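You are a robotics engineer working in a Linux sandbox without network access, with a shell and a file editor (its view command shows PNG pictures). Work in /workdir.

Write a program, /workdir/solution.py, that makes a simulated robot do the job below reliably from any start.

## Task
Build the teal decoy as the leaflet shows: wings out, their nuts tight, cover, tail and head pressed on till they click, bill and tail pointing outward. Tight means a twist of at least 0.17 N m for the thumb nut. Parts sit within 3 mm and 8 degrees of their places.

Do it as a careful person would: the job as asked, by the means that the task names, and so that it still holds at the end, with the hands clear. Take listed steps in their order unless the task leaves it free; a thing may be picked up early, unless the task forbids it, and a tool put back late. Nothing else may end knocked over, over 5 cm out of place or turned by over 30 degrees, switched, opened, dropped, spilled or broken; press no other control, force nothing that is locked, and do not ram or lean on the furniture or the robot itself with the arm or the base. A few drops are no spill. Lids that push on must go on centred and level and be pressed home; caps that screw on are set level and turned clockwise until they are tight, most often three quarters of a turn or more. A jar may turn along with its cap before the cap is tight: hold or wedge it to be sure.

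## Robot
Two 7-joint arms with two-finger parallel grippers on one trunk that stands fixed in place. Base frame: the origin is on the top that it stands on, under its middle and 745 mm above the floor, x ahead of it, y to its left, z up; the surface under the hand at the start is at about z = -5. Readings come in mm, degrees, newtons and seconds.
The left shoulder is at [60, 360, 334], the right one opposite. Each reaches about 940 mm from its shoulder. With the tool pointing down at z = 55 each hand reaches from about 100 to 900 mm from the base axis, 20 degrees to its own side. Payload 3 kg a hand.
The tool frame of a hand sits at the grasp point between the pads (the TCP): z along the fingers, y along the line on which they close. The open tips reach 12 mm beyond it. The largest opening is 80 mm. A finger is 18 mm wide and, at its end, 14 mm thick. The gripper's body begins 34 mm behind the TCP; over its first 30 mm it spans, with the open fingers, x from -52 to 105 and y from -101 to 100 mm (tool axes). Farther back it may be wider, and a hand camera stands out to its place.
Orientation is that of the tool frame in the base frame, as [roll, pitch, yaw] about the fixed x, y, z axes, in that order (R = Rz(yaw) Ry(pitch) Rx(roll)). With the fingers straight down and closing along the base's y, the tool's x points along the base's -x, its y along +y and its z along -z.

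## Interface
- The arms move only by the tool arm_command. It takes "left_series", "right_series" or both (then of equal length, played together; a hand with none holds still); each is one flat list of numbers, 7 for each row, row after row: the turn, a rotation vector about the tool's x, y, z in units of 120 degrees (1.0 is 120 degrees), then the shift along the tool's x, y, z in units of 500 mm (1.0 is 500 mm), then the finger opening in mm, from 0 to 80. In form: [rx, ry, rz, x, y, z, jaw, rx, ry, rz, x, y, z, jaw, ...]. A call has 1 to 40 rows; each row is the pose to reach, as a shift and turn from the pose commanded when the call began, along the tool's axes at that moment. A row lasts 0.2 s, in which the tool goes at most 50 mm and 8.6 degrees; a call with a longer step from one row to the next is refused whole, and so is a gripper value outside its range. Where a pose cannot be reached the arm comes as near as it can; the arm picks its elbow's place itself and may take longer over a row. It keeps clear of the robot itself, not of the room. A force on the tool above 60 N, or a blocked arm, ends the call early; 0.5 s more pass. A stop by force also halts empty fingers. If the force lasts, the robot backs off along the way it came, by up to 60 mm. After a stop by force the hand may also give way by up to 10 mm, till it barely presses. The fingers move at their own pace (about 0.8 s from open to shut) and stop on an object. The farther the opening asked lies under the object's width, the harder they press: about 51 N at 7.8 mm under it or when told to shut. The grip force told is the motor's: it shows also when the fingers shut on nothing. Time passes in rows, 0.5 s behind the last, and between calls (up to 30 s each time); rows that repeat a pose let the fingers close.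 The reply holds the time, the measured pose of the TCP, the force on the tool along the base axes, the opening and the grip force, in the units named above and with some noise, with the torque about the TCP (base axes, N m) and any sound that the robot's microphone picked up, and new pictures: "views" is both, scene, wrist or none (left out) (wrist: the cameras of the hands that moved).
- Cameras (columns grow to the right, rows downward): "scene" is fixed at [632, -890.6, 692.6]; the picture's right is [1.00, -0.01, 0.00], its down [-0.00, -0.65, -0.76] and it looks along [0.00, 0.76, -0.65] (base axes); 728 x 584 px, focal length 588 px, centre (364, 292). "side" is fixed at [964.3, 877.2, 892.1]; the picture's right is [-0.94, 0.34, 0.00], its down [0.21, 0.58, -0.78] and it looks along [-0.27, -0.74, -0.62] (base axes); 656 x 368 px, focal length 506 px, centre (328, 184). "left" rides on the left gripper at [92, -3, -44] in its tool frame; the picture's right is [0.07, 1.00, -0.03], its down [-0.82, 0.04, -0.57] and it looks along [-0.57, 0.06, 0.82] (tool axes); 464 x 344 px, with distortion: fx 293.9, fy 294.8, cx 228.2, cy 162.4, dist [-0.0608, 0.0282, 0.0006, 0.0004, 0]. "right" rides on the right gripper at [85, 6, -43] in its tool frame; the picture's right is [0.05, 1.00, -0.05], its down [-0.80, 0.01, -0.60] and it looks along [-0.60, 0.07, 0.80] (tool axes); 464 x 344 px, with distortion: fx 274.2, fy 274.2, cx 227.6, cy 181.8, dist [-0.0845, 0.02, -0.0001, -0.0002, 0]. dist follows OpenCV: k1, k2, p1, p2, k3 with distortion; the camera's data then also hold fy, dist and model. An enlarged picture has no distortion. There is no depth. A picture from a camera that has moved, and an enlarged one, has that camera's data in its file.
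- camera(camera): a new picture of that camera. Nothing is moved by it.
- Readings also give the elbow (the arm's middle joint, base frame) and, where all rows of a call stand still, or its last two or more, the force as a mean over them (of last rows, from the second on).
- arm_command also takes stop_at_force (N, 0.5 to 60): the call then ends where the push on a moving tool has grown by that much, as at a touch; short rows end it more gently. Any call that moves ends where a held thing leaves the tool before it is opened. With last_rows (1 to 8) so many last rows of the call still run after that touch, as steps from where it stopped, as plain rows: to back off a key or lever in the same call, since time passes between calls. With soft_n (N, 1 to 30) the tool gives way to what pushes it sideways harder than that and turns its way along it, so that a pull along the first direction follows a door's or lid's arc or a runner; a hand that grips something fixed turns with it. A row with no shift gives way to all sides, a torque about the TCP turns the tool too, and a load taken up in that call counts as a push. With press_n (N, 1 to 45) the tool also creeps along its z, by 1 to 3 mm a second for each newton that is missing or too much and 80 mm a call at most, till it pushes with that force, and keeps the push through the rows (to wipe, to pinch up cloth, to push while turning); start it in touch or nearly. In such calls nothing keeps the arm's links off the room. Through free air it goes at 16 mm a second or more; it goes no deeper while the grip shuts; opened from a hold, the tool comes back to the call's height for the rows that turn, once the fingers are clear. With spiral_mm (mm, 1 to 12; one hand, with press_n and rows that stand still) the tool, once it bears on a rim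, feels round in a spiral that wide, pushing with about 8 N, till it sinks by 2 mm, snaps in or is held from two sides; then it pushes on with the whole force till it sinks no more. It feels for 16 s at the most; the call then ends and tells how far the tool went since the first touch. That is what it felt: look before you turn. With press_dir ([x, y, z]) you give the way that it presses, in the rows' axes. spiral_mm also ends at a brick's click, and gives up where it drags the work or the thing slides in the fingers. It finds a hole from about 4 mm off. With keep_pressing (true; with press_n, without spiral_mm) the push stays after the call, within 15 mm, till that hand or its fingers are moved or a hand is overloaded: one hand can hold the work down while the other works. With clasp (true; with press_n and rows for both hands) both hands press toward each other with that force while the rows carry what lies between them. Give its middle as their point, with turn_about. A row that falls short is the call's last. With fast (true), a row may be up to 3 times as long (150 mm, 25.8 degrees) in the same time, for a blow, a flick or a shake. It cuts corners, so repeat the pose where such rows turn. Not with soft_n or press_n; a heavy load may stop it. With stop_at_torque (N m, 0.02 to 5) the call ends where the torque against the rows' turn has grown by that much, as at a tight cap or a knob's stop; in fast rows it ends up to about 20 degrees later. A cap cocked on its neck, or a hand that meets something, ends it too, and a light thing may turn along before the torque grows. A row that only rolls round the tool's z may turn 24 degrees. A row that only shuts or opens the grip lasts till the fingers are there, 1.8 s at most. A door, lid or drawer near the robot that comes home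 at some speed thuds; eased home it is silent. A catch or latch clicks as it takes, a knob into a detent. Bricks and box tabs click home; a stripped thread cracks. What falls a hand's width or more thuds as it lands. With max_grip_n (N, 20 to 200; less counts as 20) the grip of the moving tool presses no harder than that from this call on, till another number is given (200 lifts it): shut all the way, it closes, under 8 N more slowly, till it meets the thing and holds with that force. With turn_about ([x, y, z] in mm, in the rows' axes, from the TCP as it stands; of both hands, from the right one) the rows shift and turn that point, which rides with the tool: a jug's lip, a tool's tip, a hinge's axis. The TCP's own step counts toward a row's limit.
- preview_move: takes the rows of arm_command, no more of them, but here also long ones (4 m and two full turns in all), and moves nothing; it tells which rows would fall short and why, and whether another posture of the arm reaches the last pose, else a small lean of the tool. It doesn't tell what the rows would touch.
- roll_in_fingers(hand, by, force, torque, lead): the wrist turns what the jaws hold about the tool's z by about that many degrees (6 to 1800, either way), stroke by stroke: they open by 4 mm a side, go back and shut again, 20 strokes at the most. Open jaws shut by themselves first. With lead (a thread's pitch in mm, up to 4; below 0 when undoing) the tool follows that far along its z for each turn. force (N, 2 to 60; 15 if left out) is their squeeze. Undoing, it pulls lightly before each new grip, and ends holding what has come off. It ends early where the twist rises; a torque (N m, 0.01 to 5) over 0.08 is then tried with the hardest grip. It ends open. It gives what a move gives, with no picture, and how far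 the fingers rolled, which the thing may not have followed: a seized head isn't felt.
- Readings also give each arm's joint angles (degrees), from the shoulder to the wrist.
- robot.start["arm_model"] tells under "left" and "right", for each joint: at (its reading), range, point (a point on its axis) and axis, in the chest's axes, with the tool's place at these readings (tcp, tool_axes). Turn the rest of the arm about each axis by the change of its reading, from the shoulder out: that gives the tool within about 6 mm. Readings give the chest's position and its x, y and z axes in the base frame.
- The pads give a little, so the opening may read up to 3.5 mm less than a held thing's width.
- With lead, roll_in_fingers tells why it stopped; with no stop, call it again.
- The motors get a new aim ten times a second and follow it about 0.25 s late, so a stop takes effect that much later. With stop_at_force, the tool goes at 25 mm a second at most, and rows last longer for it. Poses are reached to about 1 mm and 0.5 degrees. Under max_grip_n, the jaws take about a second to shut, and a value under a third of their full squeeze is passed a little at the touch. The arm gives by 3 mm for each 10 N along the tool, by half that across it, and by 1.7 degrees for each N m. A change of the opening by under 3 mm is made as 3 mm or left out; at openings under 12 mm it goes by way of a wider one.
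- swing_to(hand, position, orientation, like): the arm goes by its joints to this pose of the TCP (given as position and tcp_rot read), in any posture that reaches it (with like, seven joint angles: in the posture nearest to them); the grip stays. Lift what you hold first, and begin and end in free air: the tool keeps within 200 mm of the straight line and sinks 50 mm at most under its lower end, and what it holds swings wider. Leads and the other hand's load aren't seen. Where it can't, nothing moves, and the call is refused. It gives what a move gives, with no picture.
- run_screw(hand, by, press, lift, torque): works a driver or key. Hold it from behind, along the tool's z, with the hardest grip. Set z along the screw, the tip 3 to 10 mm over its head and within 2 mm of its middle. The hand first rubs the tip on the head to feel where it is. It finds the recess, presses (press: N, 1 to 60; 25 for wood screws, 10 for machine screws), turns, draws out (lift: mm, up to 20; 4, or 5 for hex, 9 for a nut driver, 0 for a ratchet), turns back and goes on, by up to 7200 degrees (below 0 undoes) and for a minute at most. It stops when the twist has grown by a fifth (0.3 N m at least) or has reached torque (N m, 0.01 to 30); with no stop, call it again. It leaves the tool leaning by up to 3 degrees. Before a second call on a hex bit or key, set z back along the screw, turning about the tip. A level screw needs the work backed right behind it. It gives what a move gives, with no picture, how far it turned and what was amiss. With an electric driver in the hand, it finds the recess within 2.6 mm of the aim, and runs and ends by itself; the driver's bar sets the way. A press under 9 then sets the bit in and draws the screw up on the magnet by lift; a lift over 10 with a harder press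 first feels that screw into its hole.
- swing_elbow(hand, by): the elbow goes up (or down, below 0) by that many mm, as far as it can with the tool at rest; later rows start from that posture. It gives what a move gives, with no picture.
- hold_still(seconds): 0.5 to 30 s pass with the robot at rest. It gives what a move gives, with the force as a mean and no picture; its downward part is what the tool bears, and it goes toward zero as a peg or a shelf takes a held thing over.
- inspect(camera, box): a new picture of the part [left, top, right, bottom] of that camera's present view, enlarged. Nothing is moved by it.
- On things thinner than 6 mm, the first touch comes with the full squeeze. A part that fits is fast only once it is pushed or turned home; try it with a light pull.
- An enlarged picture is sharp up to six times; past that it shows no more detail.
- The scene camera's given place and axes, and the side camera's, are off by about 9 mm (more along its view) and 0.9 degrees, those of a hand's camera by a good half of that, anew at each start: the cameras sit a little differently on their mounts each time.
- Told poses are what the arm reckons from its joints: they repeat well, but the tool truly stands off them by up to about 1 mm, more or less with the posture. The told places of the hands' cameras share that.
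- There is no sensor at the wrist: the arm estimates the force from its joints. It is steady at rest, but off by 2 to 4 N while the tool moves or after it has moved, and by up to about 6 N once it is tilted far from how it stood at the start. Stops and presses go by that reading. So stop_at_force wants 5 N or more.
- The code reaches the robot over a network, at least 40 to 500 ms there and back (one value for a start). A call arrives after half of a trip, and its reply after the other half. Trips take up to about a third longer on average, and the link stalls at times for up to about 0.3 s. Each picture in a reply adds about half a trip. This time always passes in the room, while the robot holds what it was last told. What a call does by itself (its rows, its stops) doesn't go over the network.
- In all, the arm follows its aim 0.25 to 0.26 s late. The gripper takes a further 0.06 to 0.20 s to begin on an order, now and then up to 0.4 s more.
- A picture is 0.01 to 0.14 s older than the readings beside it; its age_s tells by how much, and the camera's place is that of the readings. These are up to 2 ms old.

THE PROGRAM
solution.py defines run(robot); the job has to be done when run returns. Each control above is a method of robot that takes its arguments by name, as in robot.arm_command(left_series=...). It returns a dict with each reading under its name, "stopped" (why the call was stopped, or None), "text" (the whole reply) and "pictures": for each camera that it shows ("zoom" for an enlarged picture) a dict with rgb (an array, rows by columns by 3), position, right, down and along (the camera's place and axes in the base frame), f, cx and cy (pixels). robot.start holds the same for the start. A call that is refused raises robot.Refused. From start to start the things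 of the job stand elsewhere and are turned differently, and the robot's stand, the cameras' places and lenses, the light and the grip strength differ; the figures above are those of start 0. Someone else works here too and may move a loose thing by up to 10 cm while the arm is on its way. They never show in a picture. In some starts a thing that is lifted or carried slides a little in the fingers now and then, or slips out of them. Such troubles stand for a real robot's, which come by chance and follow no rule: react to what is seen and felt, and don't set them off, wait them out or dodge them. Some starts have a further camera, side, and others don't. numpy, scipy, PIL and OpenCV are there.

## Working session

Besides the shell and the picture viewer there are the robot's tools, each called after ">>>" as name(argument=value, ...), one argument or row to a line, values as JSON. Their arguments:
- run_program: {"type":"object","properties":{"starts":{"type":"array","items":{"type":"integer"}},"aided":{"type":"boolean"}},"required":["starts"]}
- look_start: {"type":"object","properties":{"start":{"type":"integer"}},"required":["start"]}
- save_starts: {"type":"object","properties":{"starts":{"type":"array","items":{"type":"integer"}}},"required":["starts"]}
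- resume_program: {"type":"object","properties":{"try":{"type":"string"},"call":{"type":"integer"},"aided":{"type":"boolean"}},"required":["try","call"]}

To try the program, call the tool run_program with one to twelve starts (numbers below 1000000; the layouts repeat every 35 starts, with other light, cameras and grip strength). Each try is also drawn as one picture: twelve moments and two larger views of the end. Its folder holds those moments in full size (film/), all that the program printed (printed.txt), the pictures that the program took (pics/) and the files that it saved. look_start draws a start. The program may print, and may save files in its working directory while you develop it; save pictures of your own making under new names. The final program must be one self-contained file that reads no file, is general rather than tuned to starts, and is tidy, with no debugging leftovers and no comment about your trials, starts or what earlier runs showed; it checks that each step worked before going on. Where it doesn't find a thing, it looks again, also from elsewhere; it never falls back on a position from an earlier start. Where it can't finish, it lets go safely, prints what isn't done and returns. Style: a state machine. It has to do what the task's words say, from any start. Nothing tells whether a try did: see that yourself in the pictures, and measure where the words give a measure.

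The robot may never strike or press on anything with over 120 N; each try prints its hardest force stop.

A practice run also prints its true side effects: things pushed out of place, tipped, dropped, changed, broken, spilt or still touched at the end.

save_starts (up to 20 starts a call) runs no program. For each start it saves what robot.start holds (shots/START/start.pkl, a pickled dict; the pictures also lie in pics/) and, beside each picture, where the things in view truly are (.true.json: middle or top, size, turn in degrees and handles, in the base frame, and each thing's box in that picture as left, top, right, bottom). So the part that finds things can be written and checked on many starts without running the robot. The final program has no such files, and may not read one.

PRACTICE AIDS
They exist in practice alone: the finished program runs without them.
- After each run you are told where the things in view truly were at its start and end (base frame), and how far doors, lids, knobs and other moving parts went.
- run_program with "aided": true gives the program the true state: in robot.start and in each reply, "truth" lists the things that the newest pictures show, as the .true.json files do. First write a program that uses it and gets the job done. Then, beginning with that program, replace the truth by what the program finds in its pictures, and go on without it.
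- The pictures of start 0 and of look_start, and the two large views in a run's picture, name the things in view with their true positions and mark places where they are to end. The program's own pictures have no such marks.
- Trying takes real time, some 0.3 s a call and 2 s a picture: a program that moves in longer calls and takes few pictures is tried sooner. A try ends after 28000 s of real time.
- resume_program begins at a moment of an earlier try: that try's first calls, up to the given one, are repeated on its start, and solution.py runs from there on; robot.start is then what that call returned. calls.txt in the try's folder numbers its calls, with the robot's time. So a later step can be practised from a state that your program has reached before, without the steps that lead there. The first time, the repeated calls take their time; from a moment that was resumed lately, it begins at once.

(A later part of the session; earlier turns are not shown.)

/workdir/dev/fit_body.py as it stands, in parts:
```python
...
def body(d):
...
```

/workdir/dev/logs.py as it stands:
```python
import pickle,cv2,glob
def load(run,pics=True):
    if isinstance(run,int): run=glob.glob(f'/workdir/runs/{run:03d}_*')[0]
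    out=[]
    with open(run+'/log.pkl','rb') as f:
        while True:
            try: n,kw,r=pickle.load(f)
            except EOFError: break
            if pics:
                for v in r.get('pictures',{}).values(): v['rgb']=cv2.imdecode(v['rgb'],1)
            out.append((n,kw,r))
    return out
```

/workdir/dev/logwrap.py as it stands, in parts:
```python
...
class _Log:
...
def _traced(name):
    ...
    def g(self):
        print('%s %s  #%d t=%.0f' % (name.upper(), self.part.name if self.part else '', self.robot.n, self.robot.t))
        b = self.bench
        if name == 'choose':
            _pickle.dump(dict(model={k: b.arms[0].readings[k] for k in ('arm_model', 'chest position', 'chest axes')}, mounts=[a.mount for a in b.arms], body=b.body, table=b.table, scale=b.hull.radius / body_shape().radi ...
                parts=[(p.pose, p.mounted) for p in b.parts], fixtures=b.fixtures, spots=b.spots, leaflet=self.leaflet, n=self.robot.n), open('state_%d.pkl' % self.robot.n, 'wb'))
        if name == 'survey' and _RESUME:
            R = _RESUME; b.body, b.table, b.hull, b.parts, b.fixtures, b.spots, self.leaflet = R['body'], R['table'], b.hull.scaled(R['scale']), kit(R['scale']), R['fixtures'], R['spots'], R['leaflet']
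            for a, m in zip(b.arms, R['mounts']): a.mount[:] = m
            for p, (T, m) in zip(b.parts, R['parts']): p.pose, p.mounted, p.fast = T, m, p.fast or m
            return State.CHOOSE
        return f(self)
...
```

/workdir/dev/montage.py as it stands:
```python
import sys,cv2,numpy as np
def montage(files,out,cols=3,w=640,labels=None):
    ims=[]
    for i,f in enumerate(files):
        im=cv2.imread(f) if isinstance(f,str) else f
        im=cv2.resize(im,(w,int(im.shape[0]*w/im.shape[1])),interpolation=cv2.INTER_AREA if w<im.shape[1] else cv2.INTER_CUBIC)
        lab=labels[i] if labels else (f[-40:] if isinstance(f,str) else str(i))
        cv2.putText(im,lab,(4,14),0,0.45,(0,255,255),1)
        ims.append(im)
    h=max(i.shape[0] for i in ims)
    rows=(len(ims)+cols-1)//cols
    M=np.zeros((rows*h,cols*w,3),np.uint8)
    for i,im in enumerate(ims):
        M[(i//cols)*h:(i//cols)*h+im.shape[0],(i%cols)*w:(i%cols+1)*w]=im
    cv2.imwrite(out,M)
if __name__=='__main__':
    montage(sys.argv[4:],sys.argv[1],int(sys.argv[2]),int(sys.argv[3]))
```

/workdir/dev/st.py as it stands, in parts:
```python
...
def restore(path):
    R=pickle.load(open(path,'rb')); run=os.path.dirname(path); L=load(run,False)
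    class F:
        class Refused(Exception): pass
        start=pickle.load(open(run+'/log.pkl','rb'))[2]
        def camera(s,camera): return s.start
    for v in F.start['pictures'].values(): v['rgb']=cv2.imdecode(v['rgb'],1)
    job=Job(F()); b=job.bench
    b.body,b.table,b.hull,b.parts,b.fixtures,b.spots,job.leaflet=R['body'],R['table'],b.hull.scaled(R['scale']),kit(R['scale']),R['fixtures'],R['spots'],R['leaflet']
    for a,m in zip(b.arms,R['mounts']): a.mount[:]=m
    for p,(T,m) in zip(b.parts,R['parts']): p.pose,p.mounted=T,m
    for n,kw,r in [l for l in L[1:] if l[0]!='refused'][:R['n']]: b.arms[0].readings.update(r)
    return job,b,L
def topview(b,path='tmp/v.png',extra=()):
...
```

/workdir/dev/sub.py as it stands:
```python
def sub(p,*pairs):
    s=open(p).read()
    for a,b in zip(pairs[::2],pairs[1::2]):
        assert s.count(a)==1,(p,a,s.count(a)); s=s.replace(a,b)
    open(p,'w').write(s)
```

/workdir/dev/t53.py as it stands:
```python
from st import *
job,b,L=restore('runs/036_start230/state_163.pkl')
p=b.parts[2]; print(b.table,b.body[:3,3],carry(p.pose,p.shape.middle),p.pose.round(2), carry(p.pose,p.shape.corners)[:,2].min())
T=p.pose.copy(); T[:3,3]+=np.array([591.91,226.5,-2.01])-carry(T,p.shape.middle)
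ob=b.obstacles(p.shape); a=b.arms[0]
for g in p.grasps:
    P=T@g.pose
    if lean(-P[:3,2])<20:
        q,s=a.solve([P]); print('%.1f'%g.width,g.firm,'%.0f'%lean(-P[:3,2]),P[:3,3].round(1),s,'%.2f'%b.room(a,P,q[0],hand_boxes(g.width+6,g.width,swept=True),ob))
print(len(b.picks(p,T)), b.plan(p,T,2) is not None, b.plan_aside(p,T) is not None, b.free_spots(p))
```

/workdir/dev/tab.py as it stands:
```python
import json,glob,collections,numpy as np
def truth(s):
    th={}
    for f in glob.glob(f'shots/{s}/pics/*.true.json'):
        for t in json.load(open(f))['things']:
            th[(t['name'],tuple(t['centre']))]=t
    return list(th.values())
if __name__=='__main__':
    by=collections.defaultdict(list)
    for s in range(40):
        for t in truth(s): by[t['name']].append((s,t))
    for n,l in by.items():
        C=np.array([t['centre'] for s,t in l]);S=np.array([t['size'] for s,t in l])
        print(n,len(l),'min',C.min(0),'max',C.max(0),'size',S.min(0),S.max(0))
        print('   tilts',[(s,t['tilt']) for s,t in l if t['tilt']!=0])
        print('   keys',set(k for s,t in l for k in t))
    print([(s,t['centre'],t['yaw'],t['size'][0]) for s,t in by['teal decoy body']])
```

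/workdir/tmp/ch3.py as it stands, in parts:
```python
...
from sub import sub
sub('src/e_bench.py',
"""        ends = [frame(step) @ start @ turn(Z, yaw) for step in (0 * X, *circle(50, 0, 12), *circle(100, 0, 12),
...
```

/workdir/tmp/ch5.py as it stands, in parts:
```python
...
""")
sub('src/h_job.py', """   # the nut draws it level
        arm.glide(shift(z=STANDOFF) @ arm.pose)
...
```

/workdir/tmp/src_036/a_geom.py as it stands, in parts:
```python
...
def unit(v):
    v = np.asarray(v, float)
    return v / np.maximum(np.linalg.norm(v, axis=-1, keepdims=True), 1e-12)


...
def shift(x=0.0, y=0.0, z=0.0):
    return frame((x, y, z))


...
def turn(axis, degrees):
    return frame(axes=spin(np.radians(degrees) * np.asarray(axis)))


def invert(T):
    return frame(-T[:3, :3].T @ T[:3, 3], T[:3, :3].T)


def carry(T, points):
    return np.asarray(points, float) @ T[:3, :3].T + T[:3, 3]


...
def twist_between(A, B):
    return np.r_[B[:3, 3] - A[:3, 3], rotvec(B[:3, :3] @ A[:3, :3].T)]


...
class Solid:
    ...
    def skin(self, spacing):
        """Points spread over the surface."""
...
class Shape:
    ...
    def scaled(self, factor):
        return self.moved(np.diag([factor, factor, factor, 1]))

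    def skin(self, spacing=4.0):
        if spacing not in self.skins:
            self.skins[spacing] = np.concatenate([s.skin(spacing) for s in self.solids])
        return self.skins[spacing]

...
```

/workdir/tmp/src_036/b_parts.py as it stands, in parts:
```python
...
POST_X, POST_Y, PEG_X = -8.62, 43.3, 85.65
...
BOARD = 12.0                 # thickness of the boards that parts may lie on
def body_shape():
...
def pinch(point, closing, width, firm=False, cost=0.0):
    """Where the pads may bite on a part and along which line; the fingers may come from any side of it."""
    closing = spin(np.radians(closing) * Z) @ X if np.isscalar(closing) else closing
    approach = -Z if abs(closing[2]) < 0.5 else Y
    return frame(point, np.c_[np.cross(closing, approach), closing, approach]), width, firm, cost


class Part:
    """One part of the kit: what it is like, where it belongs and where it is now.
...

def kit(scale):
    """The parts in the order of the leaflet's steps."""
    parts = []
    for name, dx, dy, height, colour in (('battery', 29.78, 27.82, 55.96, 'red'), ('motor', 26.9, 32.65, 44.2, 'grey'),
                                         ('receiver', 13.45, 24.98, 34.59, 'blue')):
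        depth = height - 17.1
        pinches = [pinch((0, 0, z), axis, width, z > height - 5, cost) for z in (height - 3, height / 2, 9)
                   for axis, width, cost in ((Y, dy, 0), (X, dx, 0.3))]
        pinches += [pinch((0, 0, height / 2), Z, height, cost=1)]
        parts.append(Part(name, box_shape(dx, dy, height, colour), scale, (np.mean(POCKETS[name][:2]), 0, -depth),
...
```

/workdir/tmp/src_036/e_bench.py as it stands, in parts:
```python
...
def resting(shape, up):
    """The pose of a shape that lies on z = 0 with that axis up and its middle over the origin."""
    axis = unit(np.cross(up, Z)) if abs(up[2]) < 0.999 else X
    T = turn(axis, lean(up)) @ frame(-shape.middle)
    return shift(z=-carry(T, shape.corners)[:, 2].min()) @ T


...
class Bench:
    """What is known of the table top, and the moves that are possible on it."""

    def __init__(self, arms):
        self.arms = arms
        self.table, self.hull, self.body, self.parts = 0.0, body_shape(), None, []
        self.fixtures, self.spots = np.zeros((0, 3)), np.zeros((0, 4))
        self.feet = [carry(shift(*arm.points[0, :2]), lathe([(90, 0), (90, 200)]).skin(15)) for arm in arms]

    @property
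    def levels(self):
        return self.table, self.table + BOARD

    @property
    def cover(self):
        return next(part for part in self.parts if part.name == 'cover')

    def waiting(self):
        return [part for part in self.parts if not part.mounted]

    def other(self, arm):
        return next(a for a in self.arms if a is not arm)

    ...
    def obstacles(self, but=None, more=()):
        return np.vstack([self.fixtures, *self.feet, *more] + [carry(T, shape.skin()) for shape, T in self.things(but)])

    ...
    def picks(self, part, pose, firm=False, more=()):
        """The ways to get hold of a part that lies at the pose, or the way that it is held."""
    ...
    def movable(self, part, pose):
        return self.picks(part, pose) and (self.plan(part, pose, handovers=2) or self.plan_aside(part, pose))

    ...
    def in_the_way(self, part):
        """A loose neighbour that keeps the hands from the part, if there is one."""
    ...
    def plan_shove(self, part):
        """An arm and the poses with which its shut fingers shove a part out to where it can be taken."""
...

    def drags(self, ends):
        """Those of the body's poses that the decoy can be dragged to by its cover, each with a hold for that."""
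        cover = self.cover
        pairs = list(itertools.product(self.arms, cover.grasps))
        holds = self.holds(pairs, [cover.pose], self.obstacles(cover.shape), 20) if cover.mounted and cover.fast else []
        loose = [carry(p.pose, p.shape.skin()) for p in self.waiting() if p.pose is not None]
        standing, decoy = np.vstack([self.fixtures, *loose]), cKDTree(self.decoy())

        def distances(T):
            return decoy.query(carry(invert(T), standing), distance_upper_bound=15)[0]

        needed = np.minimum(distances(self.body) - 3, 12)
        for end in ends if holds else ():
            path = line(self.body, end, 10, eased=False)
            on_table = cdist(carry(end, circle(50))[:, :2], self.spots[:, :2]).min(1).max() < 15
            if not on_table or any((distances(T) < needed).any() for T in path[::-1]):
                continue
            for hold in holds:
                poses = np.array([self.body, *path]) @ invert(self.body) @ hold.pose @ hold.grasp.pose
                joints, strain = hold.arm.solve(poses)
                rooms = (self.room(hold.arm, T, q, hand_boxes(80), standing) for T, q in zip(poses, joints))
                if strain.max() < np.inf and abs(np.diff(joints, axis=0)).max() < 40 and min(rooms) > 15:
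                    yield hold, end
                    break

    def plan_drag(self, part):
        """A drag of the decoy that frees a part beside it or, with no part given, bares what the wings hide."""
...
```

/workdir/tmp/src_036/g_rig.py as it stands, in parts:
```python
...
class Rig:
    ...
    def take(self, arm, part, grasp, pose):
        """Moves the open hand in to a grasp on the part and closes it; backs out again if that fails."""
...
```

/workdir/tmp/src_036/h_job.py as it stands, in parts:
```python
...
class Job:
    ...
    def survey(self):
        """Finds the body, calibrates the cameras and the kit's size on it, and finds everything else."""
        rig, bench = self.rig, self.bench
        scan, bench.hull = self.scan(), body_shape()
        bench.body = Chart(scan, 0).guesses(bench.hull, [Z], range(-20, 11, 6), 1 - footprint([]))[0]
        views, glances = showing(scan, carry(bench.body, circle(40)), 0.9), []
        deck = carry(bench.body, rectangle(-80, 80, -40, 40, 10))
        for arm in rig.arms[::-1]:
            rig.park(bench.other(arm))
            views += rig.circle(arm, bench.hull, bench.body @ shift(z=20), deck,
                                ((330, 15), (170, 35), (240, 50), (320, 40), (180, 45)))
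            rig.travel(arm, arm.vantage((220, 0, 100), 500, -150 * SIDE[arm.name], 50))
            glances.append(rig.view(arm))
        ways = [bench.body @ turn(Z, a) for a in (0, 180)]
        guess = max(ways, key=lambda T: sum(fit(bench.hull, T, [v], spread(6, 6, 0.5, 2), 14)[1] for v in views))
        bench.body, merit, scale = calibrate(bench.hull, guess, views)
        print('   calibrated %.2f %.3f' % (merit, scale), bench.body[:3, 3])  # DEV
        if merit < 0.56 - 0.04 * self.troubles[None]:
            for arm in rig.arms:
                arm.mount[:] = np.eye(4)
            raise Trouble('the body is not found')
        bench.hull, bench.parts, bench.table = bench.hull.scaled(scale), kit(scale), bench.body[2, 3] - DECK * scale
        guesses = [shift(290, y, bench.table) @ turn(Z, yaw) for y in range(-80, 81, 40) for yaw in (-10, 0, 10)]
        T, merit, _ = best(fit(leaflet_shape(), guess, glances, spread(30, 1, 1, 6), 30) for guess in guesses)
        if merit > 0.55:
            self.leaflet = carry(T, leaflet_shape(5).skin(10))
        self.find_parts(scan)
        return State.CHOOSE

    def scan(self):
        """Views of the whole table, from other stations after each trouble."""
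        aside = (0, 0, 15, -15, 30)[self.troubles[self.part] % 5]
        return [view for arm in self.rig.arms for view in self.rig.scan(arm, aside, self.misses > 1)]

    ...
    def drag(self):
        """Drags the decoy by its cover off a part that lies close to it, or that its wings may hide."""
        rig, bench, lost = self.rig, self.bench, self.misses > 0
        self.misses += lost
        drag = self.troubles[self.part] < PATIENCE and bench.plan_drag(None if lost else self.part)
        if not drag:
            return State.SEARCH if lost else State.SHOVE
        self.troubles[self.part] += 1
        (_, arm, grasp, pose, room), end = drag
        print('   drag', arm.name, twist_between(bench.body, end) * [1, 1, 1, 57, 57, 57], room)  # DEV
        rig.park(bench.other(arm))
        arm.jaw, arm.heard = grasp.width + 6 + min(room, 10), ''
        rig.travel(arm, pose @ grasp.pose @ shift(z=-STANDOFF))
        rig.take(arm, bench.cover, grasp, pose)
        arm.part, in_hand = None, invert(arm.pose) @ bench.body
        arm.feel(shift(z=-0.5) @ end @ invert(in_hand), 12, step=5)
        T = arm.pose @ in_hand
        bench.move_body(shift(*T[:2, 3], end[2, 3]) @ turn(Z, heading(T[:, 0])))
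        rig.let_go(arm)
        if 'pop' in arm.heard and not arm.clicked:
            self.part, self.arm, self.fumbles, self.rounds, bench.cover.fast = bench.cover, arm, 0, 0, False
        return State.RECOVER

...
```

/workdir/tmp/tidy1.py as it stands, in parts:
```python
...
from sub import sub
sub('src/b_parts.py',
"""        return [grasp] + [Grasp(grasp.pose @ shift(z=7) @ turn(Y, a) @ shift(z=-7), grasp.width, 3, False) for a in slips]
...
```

```bash
cd /workdir && cat >> dev/t53.py <<'EOF'
F=b.fixtures; near=F[(abs(F[:,0]-592)<30)&(abs(F[:,1]-226)<40)]; print('board min y',near[:,1].min(),near[:,2].max())
topview(b)
EOF
python3 dev/t53.py | tail -1; sed -n 1,127p src/f_find.py
```

```text
board min y 248.0 1.2735481296749072


# ---------------------------------------------------------------- finding things on the table

CELL, CORNER, CELLS = 2.0, np.array([100.0, -660.0]), np.array([420, 660])
DIRECTIONS = 12
# Hues as the logarithms of red and of blue over green, with the table as grey, and how far they may be off.
HUES = {'red': ((0.7, -0.15), (0.3, 0.3)), 'rust': ((0.48, -0.27), (0.2, 0.2)), 'brass': ((0.22, -0.62), (0.18, 0.32)),
        'brown': ((0.1, -0.11), (0.12, 0.14)), 'blue': ((-0.1, 0.4), (0.3, 0.2)), 'black': ((0.04, 0), (0.16, 0.14)),
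        'grey': ((0.12, -0.12), (0.25, 0.28))}


class Chart:
    """What views from above show on level planes over the table: edges, by their direction, and hues."""

    def __init__(self, views, table):
        self.views, self.table, self.layers = views, table, {}
        self.hues = {v: np.log((v.smooth[..., ::2] + 8) / (v.smooth[..., 1:2] + 8)) for v in views}
        alike = {v: [w for w in views if w.mount is v.mount] for v in views}   # the views of the same camera
        self.whites = {v: np.percentile([w.smooth[::9, ::9, 0] for w in alike[v]], 75) for v in views}
        greys = [np.median([self.hues[w][::9, ::9] for w in alike[v]], axis=(0, 1, 2)) for v in views]
        for view, grey in zip(views, greys):
            self.hues[view] -= grey
        self.sheets = [sheet for sheet in map(self.sheet, views) if sheet]

    def sheet(self, view):
        """A view laid flat on the table; its channels are the edge directions and, last, what it covers."""
        x, y = (np.arange(2 * n) * CELL / 2 + c - CELL / 4 for n, c in zip(CELLS, CORNER))
        back = invert(view.pose)[:3]
        lens = np.array([[view.f, 0, view.centre[0]], [0, view.f, view.centre[1]], [0, 0, 1]])
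        H = lens @ back @ [[CELL / 2, 0, x[0]], [0, CELL / 2, y[0]], [0, 0, self.table], [0, 0, 1]]
        clear = np.pad(np.ones(view.size[::-1] - 6, np.uint8), 3)
        for shape, T in view.blockers[:1]:
            for solid in shape.solids:
                outline = np.clip(view.project(carry(T, solid.rings.reshape(-1, 3))), -3000, 3000)
                cv2.fillConvexPoly(clear, cv2.convexHull(outline.astype(np.int32)), 0)
        covered = cv2.warpPerspective(clear, H, (len(x), len(y)), flags=cv2.WARP_INVERSE_MAP)[::2, ::2]
        left, top, width, height = cv2.boundingRect(covered)
        if min(width, height) < 4:
            return None
        covered = covered[top:top + height, left:left + width].astype(np.float32)
        flat = cv2.warpPerspective(np.sqrt(view.smooth + 10), H @ [[1, 0, 2 * left], [0, 1, 2 * top], [0, 0, 1]],
                                   (2 * width, 2 * height), flags=cv2.WARP_INVERSE_MAP | cv2.INTER_LINEAR,
                                   borderMode=cv2.BORDER_REPLICATE)
        rise = cv2.Sobel(flat, cv2.CV_32F, 1, 0, scale=0.125) + 1j * cv2.Sobel(flat, cv2.CV_32F, 0, 1, scale=0.125)
        doubled = (rise ** 2).sum(-1)
        strength = abs(doubled) / (abs(doubled) + 0.06)
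        channels = []
        for k in range(DIRECTIONS):
            edges = strength * (0.5 - 0.5 * np.cos(np.angle(doubled) - np.float32(2 * np.pi * k / DIRECTIONS))) ** 10
            edges = cv2.resize(cv2.dilate(edges, np.ones((3, 3))), (width, height), interpolation=cv2.INTER_AREA)
            channels.append(cv2.GaussianBlur(edges, (0, 0), 0.6) * covered)
        return view.pose[:3, 3], (left, top), channels + [covered]

    def layer(self, z):
        """The edges that the views agree on at a height, 0 to 100 for each direction and cell."""
        if z not in self.layers:
            total = np.zeros((DIRECTIONS + 1, *CELLS[::-1]), np.float32)
            for eye, corner, channels in self.sheets:
                shrink = (eye[2] - z) / (eye[2] - self.table)
                under = (eye[:2] - CORNER) / CELL
                offset = under + shrink * (corner - under)
                left, top = np.maximum(offset.astype(int), 0)
                window = total[:, top:top + channels[0].shape[0], left:left + channels[0].shape[1]]
                for part, channel in zip(window, channels):
                    part += cv2.warpAffine(channel, np.c_[shrink * np.eye(2), offset - (left, top)], part.shape[::-1])
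            self.layers[z] = (100 * total[:-1] / (total[-1] + 0.4)).astype(np.uint8)
        return self.layers[z]

    def guesses(self, shape, ups, levels, allowed, count=6):
        """The resting poses at which most of a shape's outline lies on edges, within the allowed cells."""
        found = []
        for up, level in itertools.product(ups, levels):
            rest = shift(z=level) @ resting(shape, up)
            index, fraction, _, _ = shape.outline(carry(invert(rest), 3000 * Z), 40 + int(shape.radius / 2))
            points = carry(rest, shape.on_edges(index, fraction))
            angles = heading((carry(rest, shape.on_edges(index, fraction + 0.1)) - points).T)
            layers = [self.layer(z) for z in 4 * np.rint(points[:, 2] / 4)]
            rim = int(np.linalg.norm(points[:, :2], axis=1).max() / CELL) + 1
            left, top, width, height = cv2.boundingRect(allowed[rim:-rim, rim:-rim])
            if not width:
                continue
            first, window = np.array([left, top]) + rim, allowed[rim + top:, rim + left:][:height, :width]
            crosswise = (abs(wrap(angles, 180)) > 45).astype(int)
            for yaw in np.linspace(0, 360, min(3 * rim, 120), endpoint=False):
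                cells = np.rint(carry(turn(Z, yaw), points)[:, :2] / CELL).astype(int) + first
                directions = np.rint((angles + yaw) * DIRECTIONS / 180).astype(int) % DIRECTIONS
                totals = np.zeros((2, height, width), np.int16)
                for layer, group, k, (i, j) in zip(layers, crosswise, directions, cells):
                    totals[group] += layer[k, j:j + height, i:i + width]
                total = totals[0] + totals[1] + 2 * np.minimum(*totals)
                _, most, _, cell = cv2.minMaxLoc(total * window)
                found.append((most / len(points), shift(*CORNER + CELL * (first + cell)) @ turn(Z, yaw) @ rest))
        kept, marks = [], shape.skin(8)[::1 + len(shape.skin(8)) // 150]
        for _, T in sorted(found, key=lambda f: -f[0])[:150]:
            if len(kept) < count and all(cdist(carry(T, marks), carry(K, shape.skin())).min(1).max() > 6 for K in kept):
                kept.append(T)
        return kept

    def tinged(self, part, view, pixels):
        """Which of the pixels have about the part's hue; of a pale part, only its shaded faces count."""
        (hue, leeway), hues = HUES[part.colour], read(self.hues[view], pixels)
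        bare = part.shape.pale & (read(view.smooth, pixels)[..., 0] > 0.87 * self.whites[view])
        return (np.linalg.norm((hues - hue) / leeway, axis=-1) < 1.3) & ~bare

    def blots(self, part, allowed):
        """Small patches of the allowed cells near which every view shows something of the part's colour."""
        places, kept = cell_places(self.table + BOARD), np.ones(CELLS[::-1], np.uint8)
        for view in self.views:
            pixels = view.project(places)
            blots = np.uint8(self.tinged(part, view, pixels) | ~view.holds(pixels))
            kept &= cv2.dilate(cv2.erode(blots, disc(2)), disc(20))
        _, labels, stats, _ = cv2.connectedComponentsWithStats(cv2.erode(kept, disc(12)) & cv2.erode(allowed, disc(16)))
        small = [label for label in np.argsort(-stats[:, cv2.CC_STAT_AREA]) if stats[label, 2:4].max() * CELL < 140]
        return [cv2.dilate(np.uint8(labels == label), disc(12)) & allowed for label in small[:5]]

    def likeness(self, part, T, things):
        """How well the colours at a pose suit the part, from 0 to 1."""
        hues, tinged, skin = [np.zeros((1, 2))], [[0]], part.shape.skin()
        for view in showing(self.views, carry(T, skin)):
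            points = carry(T, skin[~part.shape.hides(skin, carry(invert(T), view.pose[:3, 3]))])
            pixels, seen = view.project(points)[None], view.shows(points, things)
            hues.append(read(self.hues[view], pixels)[0, seen])
            tinged.append((self.tinged(part, view, pixels)[0] & seen)[view.shows(points)])
        hue, leeway = HUES[part.colour]
        miss = (((np.median(np.vstack(hues), 0) - hue) / leeway) ** 2).sum()
        taken = footprint(things[1:])[footprint([(part.shape, T)]) > 0]
```

View /workdir/tmp/v.png

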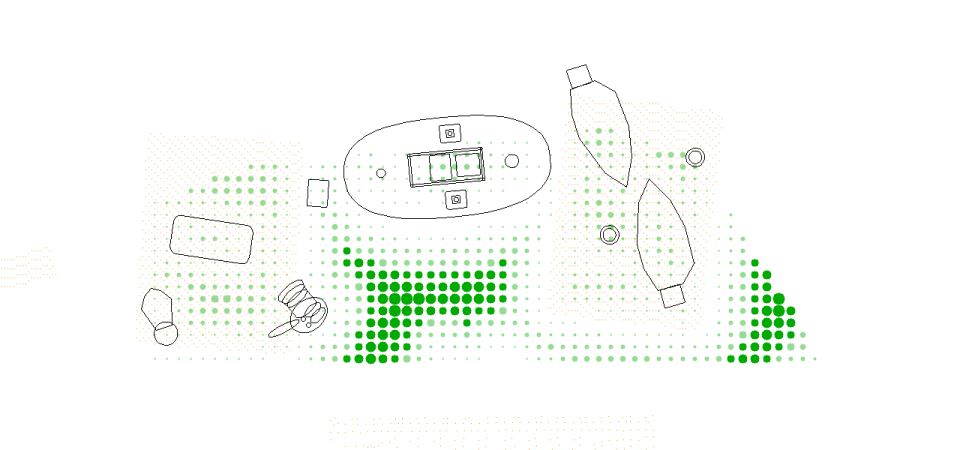

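```bash
cd /workdir && cat dev/t48.py dev/env.py
```

```text
"""failure map: a dropped part anywhere round the winged decoy"""
from st import *
import re
rng=np.random.default_rng(int(sys.argv[1])); N=int(sys.argv[2]); mode=sys.argv[3]
tot=collections.Counter(); cases=[]
for run in sys.argv[4:]:
    S=sorted(glob.glob('runs/'+run+'/state_*.pkl'),key=lambda s:int(re.findall(r'\d+',s)[-1]))
    first=pickle.load(open(S[0],'rb'))
    s=next(s for s in S if sum(m for _,m in pickle.load(open(s,'rb'))['parts'])>=6)
    job,b,L=restore(s); del L
    pts=np.array([carry(T,p.shape.middle)[:2] for p,(T,m) in zip(b.parts,first['parts'])]+[first['body'][:2,3],(360,450),(360,-450)])
    from scipy.spatial import Delaunay
    b.spots=first['spots'][Delaunay(pts).find_simplex(first['spots'][:,:2])>=0]; body0=b.body.copy()
    P0=[(p.pose,p.mounted) for p in b.parts]
    for i in range(N):
        k=[6,7,8,9,8,9][i%6]
        for j,(p,(T,m)) in enumerate(zip(b.parts,P0)):
            p.pose,p.mounted=(b.body@p.goals[0],True) if j<k else (T,m)
        part=b.parts[k]; b.cover.fast=True; tree=cKDTree(b.obstacles(part.shape))
        ups={6:[Z,-Z],7:[Z,-Z],8:[Z,unit(X/6-Z)],9:[unit([0,1,-.07]),unit([0,-1,-.07])]}[k]
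        while True:
            if mode=='near':
                xy=carry(b.body,[rng.uniform(-170,170),rng.uniform(-230,230),0])[:2]
            else: xy=[rng.uniform(150,380),rng.uniform(-650,650)]
            T=shift(*xy,b.table)@turn(Z,rng.uniform(0,360))@resting(part.shape,ups[rng.integers(2)])
            loc=carry(invert(b.body),carry(T,part.shape.middle))
            if xy[0]<pts[:,0].max()+40 and tree.query(carry(T,part.shape.skin()))[0].min()>3 and np.hypot(loc[0]/135,loc[1]/65)>1 and (xy[0]>300 or abs(xy[1]-job.leaflet[:,1].mean())>230): break
        part.pose=T; t=time.time()
        r='ok' if b.movable(part,T) else 'way' if b.in_the_way(part) else 'drag' if (d:=b.plan_drag(part)) else 'NONE'
        tot[r]+=1
        if r!='ok' or mode!='near': print(run,part.name,r,'at',np.round(xy),'on body',np.round(loc[:2]),'picks',len(b.picks(part,T)),'%.0fs'%(time.time()-t),(d[0].arm.name,np.round(twist_between(b.body,d[1])[[0,1,5]]*[1,1,57.3])) if r=='drag' else '',flush=True)
        if r=='NONE': cases.append((s,k,T))
print(tot); pickle.dump(cases,open('tmp/cases_%s_%s.pkl'%(mode,sys.argv[1]),'wb'))
import glob,pickle,sys,time,os
sys.path.insert(0,'/workdir/dev')
for _f in sorted(glob.glob('/workdir/src/*.py')): exec(compile(open(_f).read(),_f,'exec'))
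from logs import load
from montage import montage
from tab import truth
np.set_printoptions(precision=2,suppress=True,linewidth=200)
class Fake:
    class Refused(Exception): pass
    def __init__(s,start): s.start=pickle.load(open(f'/workdir/shots/{start}/start.pkl','rb'))
    def camera(s,camera): return s.start
def draw(view,items,up=2):
    im=cv2.resize((255*(view.rgb[...,::-1]/255.)**0.7).astype(np.uint8),None,fx=up,fy=up,interpolation=cv2.INTER_CUBIC)
    for sh,T in items:
        m=Match(sh,T,view,1.5,count=400)
        if not len(m.points): continue
        s=m.support(0,0.6)
        for p,k in zip(m.pixels,s): cv2.circle(im,tuple(np.rint(((p+.5)*up-.5)*8).astype(int)),8,(0,int(255*k),int(255*(1-k))),-1,cv2.LINE_AA,3)
    return im
```

```bash
cd /workdir && cat > dev/t54.py <<'EOF'
"""failure map: any part dropped on its way to the body"""
from st import *
import re
def verdict(b,part,T):
    part.pose=T
    return 'ok' if b.movable(part,T) else 'way' if b.in_the_way(part) else 'drag' if b.plan_drag(part) else 'shove' if b.plan_shove(part) else 'NONE'
def setup(b,P0,k):
    for j,(p,(T,m)) in enumerate(zip(b.parts,P0)):
        p.pose,p.mounted=(b.body@p.goals[0],True) if j<k else (T,False)
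    b.cover.fast=k>3
    if k>4:   # what the wings would cover has been moved before
        for p in b.parts[k+1:]:
            if any(cdist(carry(w.pose,w.shape.skin(8))[:,:2],carry(p.pose,p.shape.skin(8))[:,:2]).min()<8 for w in b.parts[4:min(k,6)]): p.pose=None
if __name__=='__main__':
  rng=np.random.default_rng(int(sys.argv[1])); N=int(sys.argv[2])
  tot=collections.Counter(); cases=[]
  for run in sys.argv[3:]:
    s=sorted(glob.glob('runs/'+run+'/state_*.pkl'),key=lambda s:int(re.findall(r'\d+',s)[-1]))[0]
    job,b,L=restore(s); del L
    P0=[(p.pose,p.mounted) for p in b.parts]; xmax=max(carry(p.pose,p.shape.middle)[0] for p in b.parts)+40
    F=b.fixtures; F=F[abs(F[:,2]-b.table-BOARD+1.5)<.01]; boards=cKDTree(F[:,:2])
    for i in range(N):
        k=i%10; setup(b,P0,k); part=b.parts[k]; ob=b.obstacles(part.shape); tree=cKDTree(ob); high=cKDTree(ob[ob[:,2]>b.table+BOARD])
        ups={0:[X,Y,Z],1:[X,Y,Z],2:[X,X,Y],3:[Z,-Z],4:[Z,-Z],5:[Z,-Z],6:[Z,-Z],7:[Z,-Z],8:[Z,unit(X/6-Z)],9:[unit([0,1,-.07]),unit([0,-1,-.07])]}[k]
        a=carry(P0[k][0],part.shape.middle)[:2]; e=(b.body@part.goals[0])[:2,3]
        while True:
            xy=a+(e-a)*rng.uniform()+rng.normal(0,45,2)
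            T=shift(*xy,b.table)@turn(Z,rng.uniform(0,360))@resting(part.shape,ups[rng.integers(len(ups))])
            on=boards.query(xy)[0]<4
            if on: T=shift(z=BOARD)@T
            loc=carry(invert(b.body),carry(T,part.shape.middle))
            if 310<xy[0]<xmax and (high if on else tree).query(carry(T,part.shape.skin()))[0].min()>2 and np.hypot(loc[0]/135,loc[1]/65)>1: break
        t=time.time(); r=verdict(b,part,T); tot[r]+=1
        if r!='ok': print(run,part.name,r,'at',np.round(xy),'board',on,'on body',np.round(loc[:2]),'up',np.round(T[2,:3],1),'picks',len(b.picks(part,T)),'%.0fs'%(time.time()-t),flush=True); cases.append((s,k,T,r))
  print(tot); pickle.dump(cases,open('tmp/cases_w%s.pkl'%sys.argv[1],'wb'))
EOF
export OMP_NUM_THREADS=1 OPENBLAS_NUM_THREADS=1
(timeout 560 python3 dev/t54.py 1 30 036_start230 036_start231 036_start232 036_start233 > tmp/w1.txt 2>&1 &
timeout 560 python3 dev/t54.py 2 30 036_start234 036_start235 036_start236 036_start237 > tmp/w2.txt 2>&1; wait); cat tmp/w1.txt tmp/w2.txt
```

```text
036_start230 battery NONE at [605. 226.] board False on body [173.   6.] up [1. 0. 0.] picks 0 12s
036_start230 receiver NONE at [573. 225.] board False on body [175.  37.] up [1. 0. 0.] picks 0 10s
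036_start230 right wing shove at [483. -81.] board True on body [-121.  156.] up [ 0.  0. -1.] picks 0 17s
036_start230 left wing drag at [ 682. -135.] board True on body [-193.  -37.] up [ 0.  0. -1.] picks 0 3s
036_start230 battery NONE at [608. 223.] board False on body [170.   3.] up [1. 0. 0.] picks 0 7s
036_start230 left wing drag at [ 669. -171.] board True on body [-228.  -21.] up [ 0.  0. -1.] picks 0 2s
036_start231 left wing NONE at [738. -69.] board False on body [-131.  -77.] up [ 0.  0. -1.] picks 0 25s
036_start231 right nut NONE at [578.  20.] board False on body [-39.  81.] up [0. 0. 1.] picks 0 71s
036_start231 left nut NONE at [571.  14.] board False on body [-45.  88.] up [ 0.  0. -1.] picks 0 68s
036_start231 head shove at [480. 120.] board False on body [ 62. 177.] up [ 0.  -1.  -0.1] picks 0 11s
036_start231 cover NONE at [596. 238.] board False on body [178.  60.] up [ 0.  0. -1.] picks 0 16s
036_start231 left wing NONE at [497. -78.] board False on body [-136.  164.] up [ 0.  0. -1.] picks 0 33s
036_start231 right nut NONE at [520.  49.] board False on body [ -9. 139.] up [ 0.  0. -1.] picks 0 74s
036_start231 left nut NONE at [583. -13.] board False on body [-73.  76.] up [0. 0. 1.] picks 0 64s
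036_start232 right wing way at [ 601. -318.] board True on body [ 22. 342.] up [0. 0. 1.] picks 0 1s
036_start232 left wing drag at [ 589. -137.] board True on body [ -3. 162.] up [ 0.  0. -1.] picks 0 7s
036_start232 right nut drag at [704. -96.] board False on body [-124.  145.] up [ 0.  0. -1.] picks 0 3s
036_start232 head drag at [523. 181.] board False on body [  -2. -163.] up [ 0.  -1.  -0.1] picks 0 2s
036_start234 receiver shove at [654. 181.] board False on body [ -26. -198.] up [0. 1. 0.] picks 0 18s
036_start234 cover NONE at [558.  95.] board False on body [  57. -100.] up [ 0.  0. -1.] picks 0 30s
036_start234 receiver NONE at [618.  81.] board False on body [ -5. -94.] up [0. 1. 0.] picks 0 33s
036_start234 left nut drag at [ 617. -150.] board False on body [-35. 135.] up [0. 0. 1.] picks 0 4s
036_start234 tail drag at [557. 124.] board False on body [  62. -128.] up [ 0.2  0.  -1. ] picks 0 3s
036_start234 receiver way at [544. 136.] board False on body [  76. -139.] up [1. 0. 0.] picks 0 6s
036_start234 right nut drag at [ 578. -213.] board True on body [ -4. 202.] up [ 0.  0. -1.] picks 0 4s
036_start234 left nut drag at [ 653. -137.] board False on body [-69. 117.] up [0. 0. 1.] picks 0 4s
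036_start235 right nut drag at [572. -67.] board False on body [-29. 110.] up [0. 0. 1.] picks 0 5s
036_start235 left nut drag at [646. -26.] board False on body [-107.   80.] up [ 0.  0. -1.] picks 0 4s
036_start235 left nut drag at [ 597. -143.] board True on body [-43. 189.] up [ 0.  0. -1.] picks 0 4s
036_start235 tail drag at [452. 124.] board False on body [ 64. -96.] up [0. 0. 1.] picks 0 3s
036_start235 head drag at [487. 216.] board True on body [  16. -181.] up [ 0.  -1.  -0.1] picks 0 3s
036_start235 right wing NONE at [ 547. -105.] board False on body [  1. 144.] up [ 0.  0. -1.] picks 0 19s
036_start235 right nut drag at [ 547. -145.] board True on body [  7. 184.] up [ 0.  0. -1.] picks 0 5s
036_start236 motor way at [541. 267.] board False on body [176. -41.] up [0. 1. 0.] picks 0 7s
036_start236 cover NONE at [619. 277.] board False on body [ 175. -119.] up [ 0.  0. -1.] picks 0 37s
036_start236 tail shove at [351. 324.] board False on body [259. 139.] up [ 0.2  0.  -1. ] picks 2 25s
036_start236 head drag at [434. 251.] board False on body [175.  67.] up [ 0.  -1.  -0.1] picks 0 2s
036_start236 right wing drag at [482. -51.] board False on body [-130.   62.] up [ 0.  0. -1.] picks 0 2s
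036_start236 right nut drag at [559. -58.] board False on body [-149.  -13.] up [ 0.  0. -1.] picks 0 4s
036_start237 tail NONE at [604. 159.] board False on body [ 14. 167.] up [0. 0. 1.] picks 0 41s
036_start237 head drag at [557. 152.] board False on body [-33. 171.] up [ 0.  -1.  -0.1] picks 0 2s
036_start237 motor way at [666. 109.] board False on body [ 63. 105.] up [1. 0. 0.] picks 0 6s
036_start237 left wing drag at [ 584. -163.] board False on body [ -77. -143.] up [ 0.  0. -1.] picks 0 6s
036_start237 left nut drag at [ 617. -198.] board True on body [ -52. -184.] up [ 0.  0. -1.] picks 0 3s
036_start237 left wing shove at [ 546. -153.] board False on body [-112. -124.] up [ 0.  0. -1.] picks 0 10s
036_start237 right nut drag at [ 637. -150.] board False on body [ -22. -142.] up [ 0.  0. -1.] picks 0 3s
036_start237 left nut drag at [ 606. -106.] board False on body [-42. -93.] up [ 0.  0. -1.] picks 0 4s
036_start237 tail drag at [611.  80.] board False on body [ 3. 88.] up [ 0.2  0.  -1. ] picks 0 3s
Counter({'ok': 90, 'drag': 19, 'NONE': 5, 'shove': 3, 'way': 3})
```

```bash
cd /workdir && cat > tmp/ch6.py <<'EOF'
import sys; sys.path.insert(0,'dev')
from sub import sub
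sub('src/b_parts.py', '''def kit(scale):
''', '''def bare_body(scale):
    """The body as a thing to be held, by the foot of a wing's post."""
    pinches = [pinch((POST_X, side * POST_Y, 6.7), X, 27.1) for side in (1, -1)]
    return Part('body', body_shape(), scale, (0, 0, 0), (0,), 0, 'rest', pinches, 'brown', [Z], [])


def kit(scale):
''')
sub('src/e_bench.py', '''        self.table, self.hull, self.body, self.parts = 0.0, body_shape(), None, []
''', '''        self.table, self.base, self.body, self.parts = 0.0, bare_body(1), None, []
''', '''    @property
    def levels(self):''', '''    @property
    def hull(self):
        return self.base.shape

    @property
    def levels(self):''', '''    def drags(self, ends):
        """Those of the body's poses that the decoy can be dragged to by its cover, each with a hold for that."""
        cover = self.cover
        pairs = list(itertools.product(self.arms, cover.grasps))
        holds = self.holds(pairs, [cover.pose], self.obstacles(cover.shape), 20) if cover.mounted and cover.fast else []
''', '''    def handle(self):
        """What the decoy can be dragged by, and its pose."""
        return (self.cover, self.cover.pose) if self.cover.mounted and self.cover.fast else (self.base, self.body)

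    def drags(self, ends):
        """Those of the body's poses that the decoy can be dragged to, each with a hold on its handle for that."""
        handle, pose = self.handle()
        holds = self.holds(list(itertools.product(self.arms, handle.grasps)), [pose], self.obstacles(handle.shape), 20)
''')
sub('src/h_job.py', "scan, bench.hull = self.scan(), body_shape()", "scan, bench.base = self.scan(), bare_body(1)",
 "bench.hull, bench.parts, bench.table = bench.hull.scaled(scale), kit(scale),", "bench.base, bench.parts, bench.table = bare_body(scale), kit(scale),",
 "Drags the decoy by its cover off", "Drags the decoy off",
 "rig.take(arm, bench.cover, grasp, pose)", "rig.take(arm, bench.handle()[0], grasp, pose)")
sub('dev/st.py', "b.body,b.table,b.hull,", "b.body,b.table,b.base,", "b.hull.scaled(R['scale'])", "bare_body(R['scale'])")
sub('dev/logwrap.py', "b.body, b.table, b.hull,", "b.body, b.table, b.base,", "b.hull.scaled(R['scale'])", "bare_body(R['scale'])")
EOF
python3 tmp/ch6.py; cat > dev/t55.py <<'EOF'
from t54 import *
cases=[]
for f in sys.argv[1:]:
    for l in open(f):
        m=re.match(r'(\S+) ([a-z ]+) NONE at \[(.*?)\] board (\w+) .* up \[(.*?)\]',l)
        if m: cases.append((m[1],m[2],np.array(m[3].split(),float),m[4]=='True',unit(np.array(m[5].split(),float))))
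out=[];last=None
rng=np.random.default_rng(0)
for run,name,xy,on,up in cases:
    s=sorted(glob.glob('runs/'+run+'/state_*.pkl'),key=lambda s:int(re.findall(r'\d+',s)[-1]))[0]
    if s!=last: job,b,L=restore(s); del L; P0=[(p.pose,p.mounted) for p in b.parts]; last=s
    k=[p.name for p in b.parts].index(name); setup(b,P0,k); part=b.parts[k]; tree=cKDTree(b.obstacles(part.shape))
    for yaw in rng.permutation(np.arange(0,360,5)):
        T=shift(*xy,b.table+on*BOARD)@turn(Z,yaw)@resting(part.shape,up)
        if tree.query(carry(T,part.shape.skin()))[0].min()>1.5 and not b.picks(part,T): out.append((s,k,T,'NONE')); break
print(len(cases),len(out),len(b.base.grasps),[round(g.width,1) for g in b.base.grasps]); pickle.dump(out,open('tmp/hard.pkl','wb'))
EOF
python3 dev/t55.py tmp/w1.txt tmp/w2.txt
cat > dev/t56.py <<'EOF'
from t54 import *
C=[c for f in sys.argv[1].split(',') for c in pickle.load(open(f,'rb')) if c[3]=='NONE']; last=None; ims=[]
pick=[int(a) for a in sys.argv[2:]] or range(len(C))
for i in pick:
    s,k,T,_=C[i]
    if s!=last: job,b,L=restore(s); del L; P0=[(p.pose,p.mounted) for p in b.parts]; last=s
    setup(b,P0,k); part=b.parts[k]; part.pose=T; t=time.time()
    r='ok' if b.movable(part,T) else 'drag' if (d:=b.plan_drag(part)) else 'NONE'
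    e=d[1] if r=='drag' else None
    if isinstance(e,list): e=e[-1]
    print(i,s[5:17],part.name,r,'%.0fs'%(time.time()-t),(d[0].arm.name,np.round(twist_between(b.body,e)[[0,1,5]]*[1,1,57.3])) if r=='drag' else '',flush=True)
    if r=='NONE':
        topview(b,'tmp/v.png',[(part.shape,T)]); im=cv2.imread('tmp/v.png')[:,120:860]; cv2.putText(im,str(i),(5,25),0,.8,(0,0,255),2); ims.append(im)
if ims: ims+=[ims[0]*0]*(len(ims)%2); cv2.imwrite('tmp/v.png',np.vstack([np.hstack(ims[i:i+2]) for i in range(0,len(ims),2)][:3]))
EOF
OMP_NUM_THREADS=1 python3 dev/t56.py tmp/hard.pkl
```

```text
15 15 10 [np.float64(27.1), np.float64(27.1), np.float64(27.1), np.float64(27.1), np.float64(27.1), np.float64(27.1), np.float64(27.1), np.float64(27.1), np.float64(27.1), np.float64(27.1)]
0 036_start230 battery drag 8s ('right', array([-25., -43.,  60.]))
1 036_start230 receiver drag 6s ('right', array([-25., -43.,  60.]))
2 036_start230 battery drag 1s ('right', array([-25., -43.,  60.]))
3 036_start231 left wing drag 6s ('left', array([-43.,  25., -60.]))
4 036_start231 right nut NONE 2s 
5 036_start231 left nut NONE 1s 
6 036_start231 cover drag 1s ('right', array([-87., -50.,  90.]))
7 036_start231 left wing NONE 0s 
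8 036_start231 right nut NONE 1s 
9 036_start231 left nut NONE 2s 
10 036_start234 cover drag 2s ('right', array([-50., -87.,   0.]))
11 036_start234 receiver drag 7s ('right', array([-50., -87.,   0.]))
12 036_start235 right wing NONE 1s 
13 036_start236 cover drag 1s ('left', array([ 0.,  0., 30.]))
14 036_start237 tail drag 1s ('right', array([-130.,  -75.,    0.]))
```

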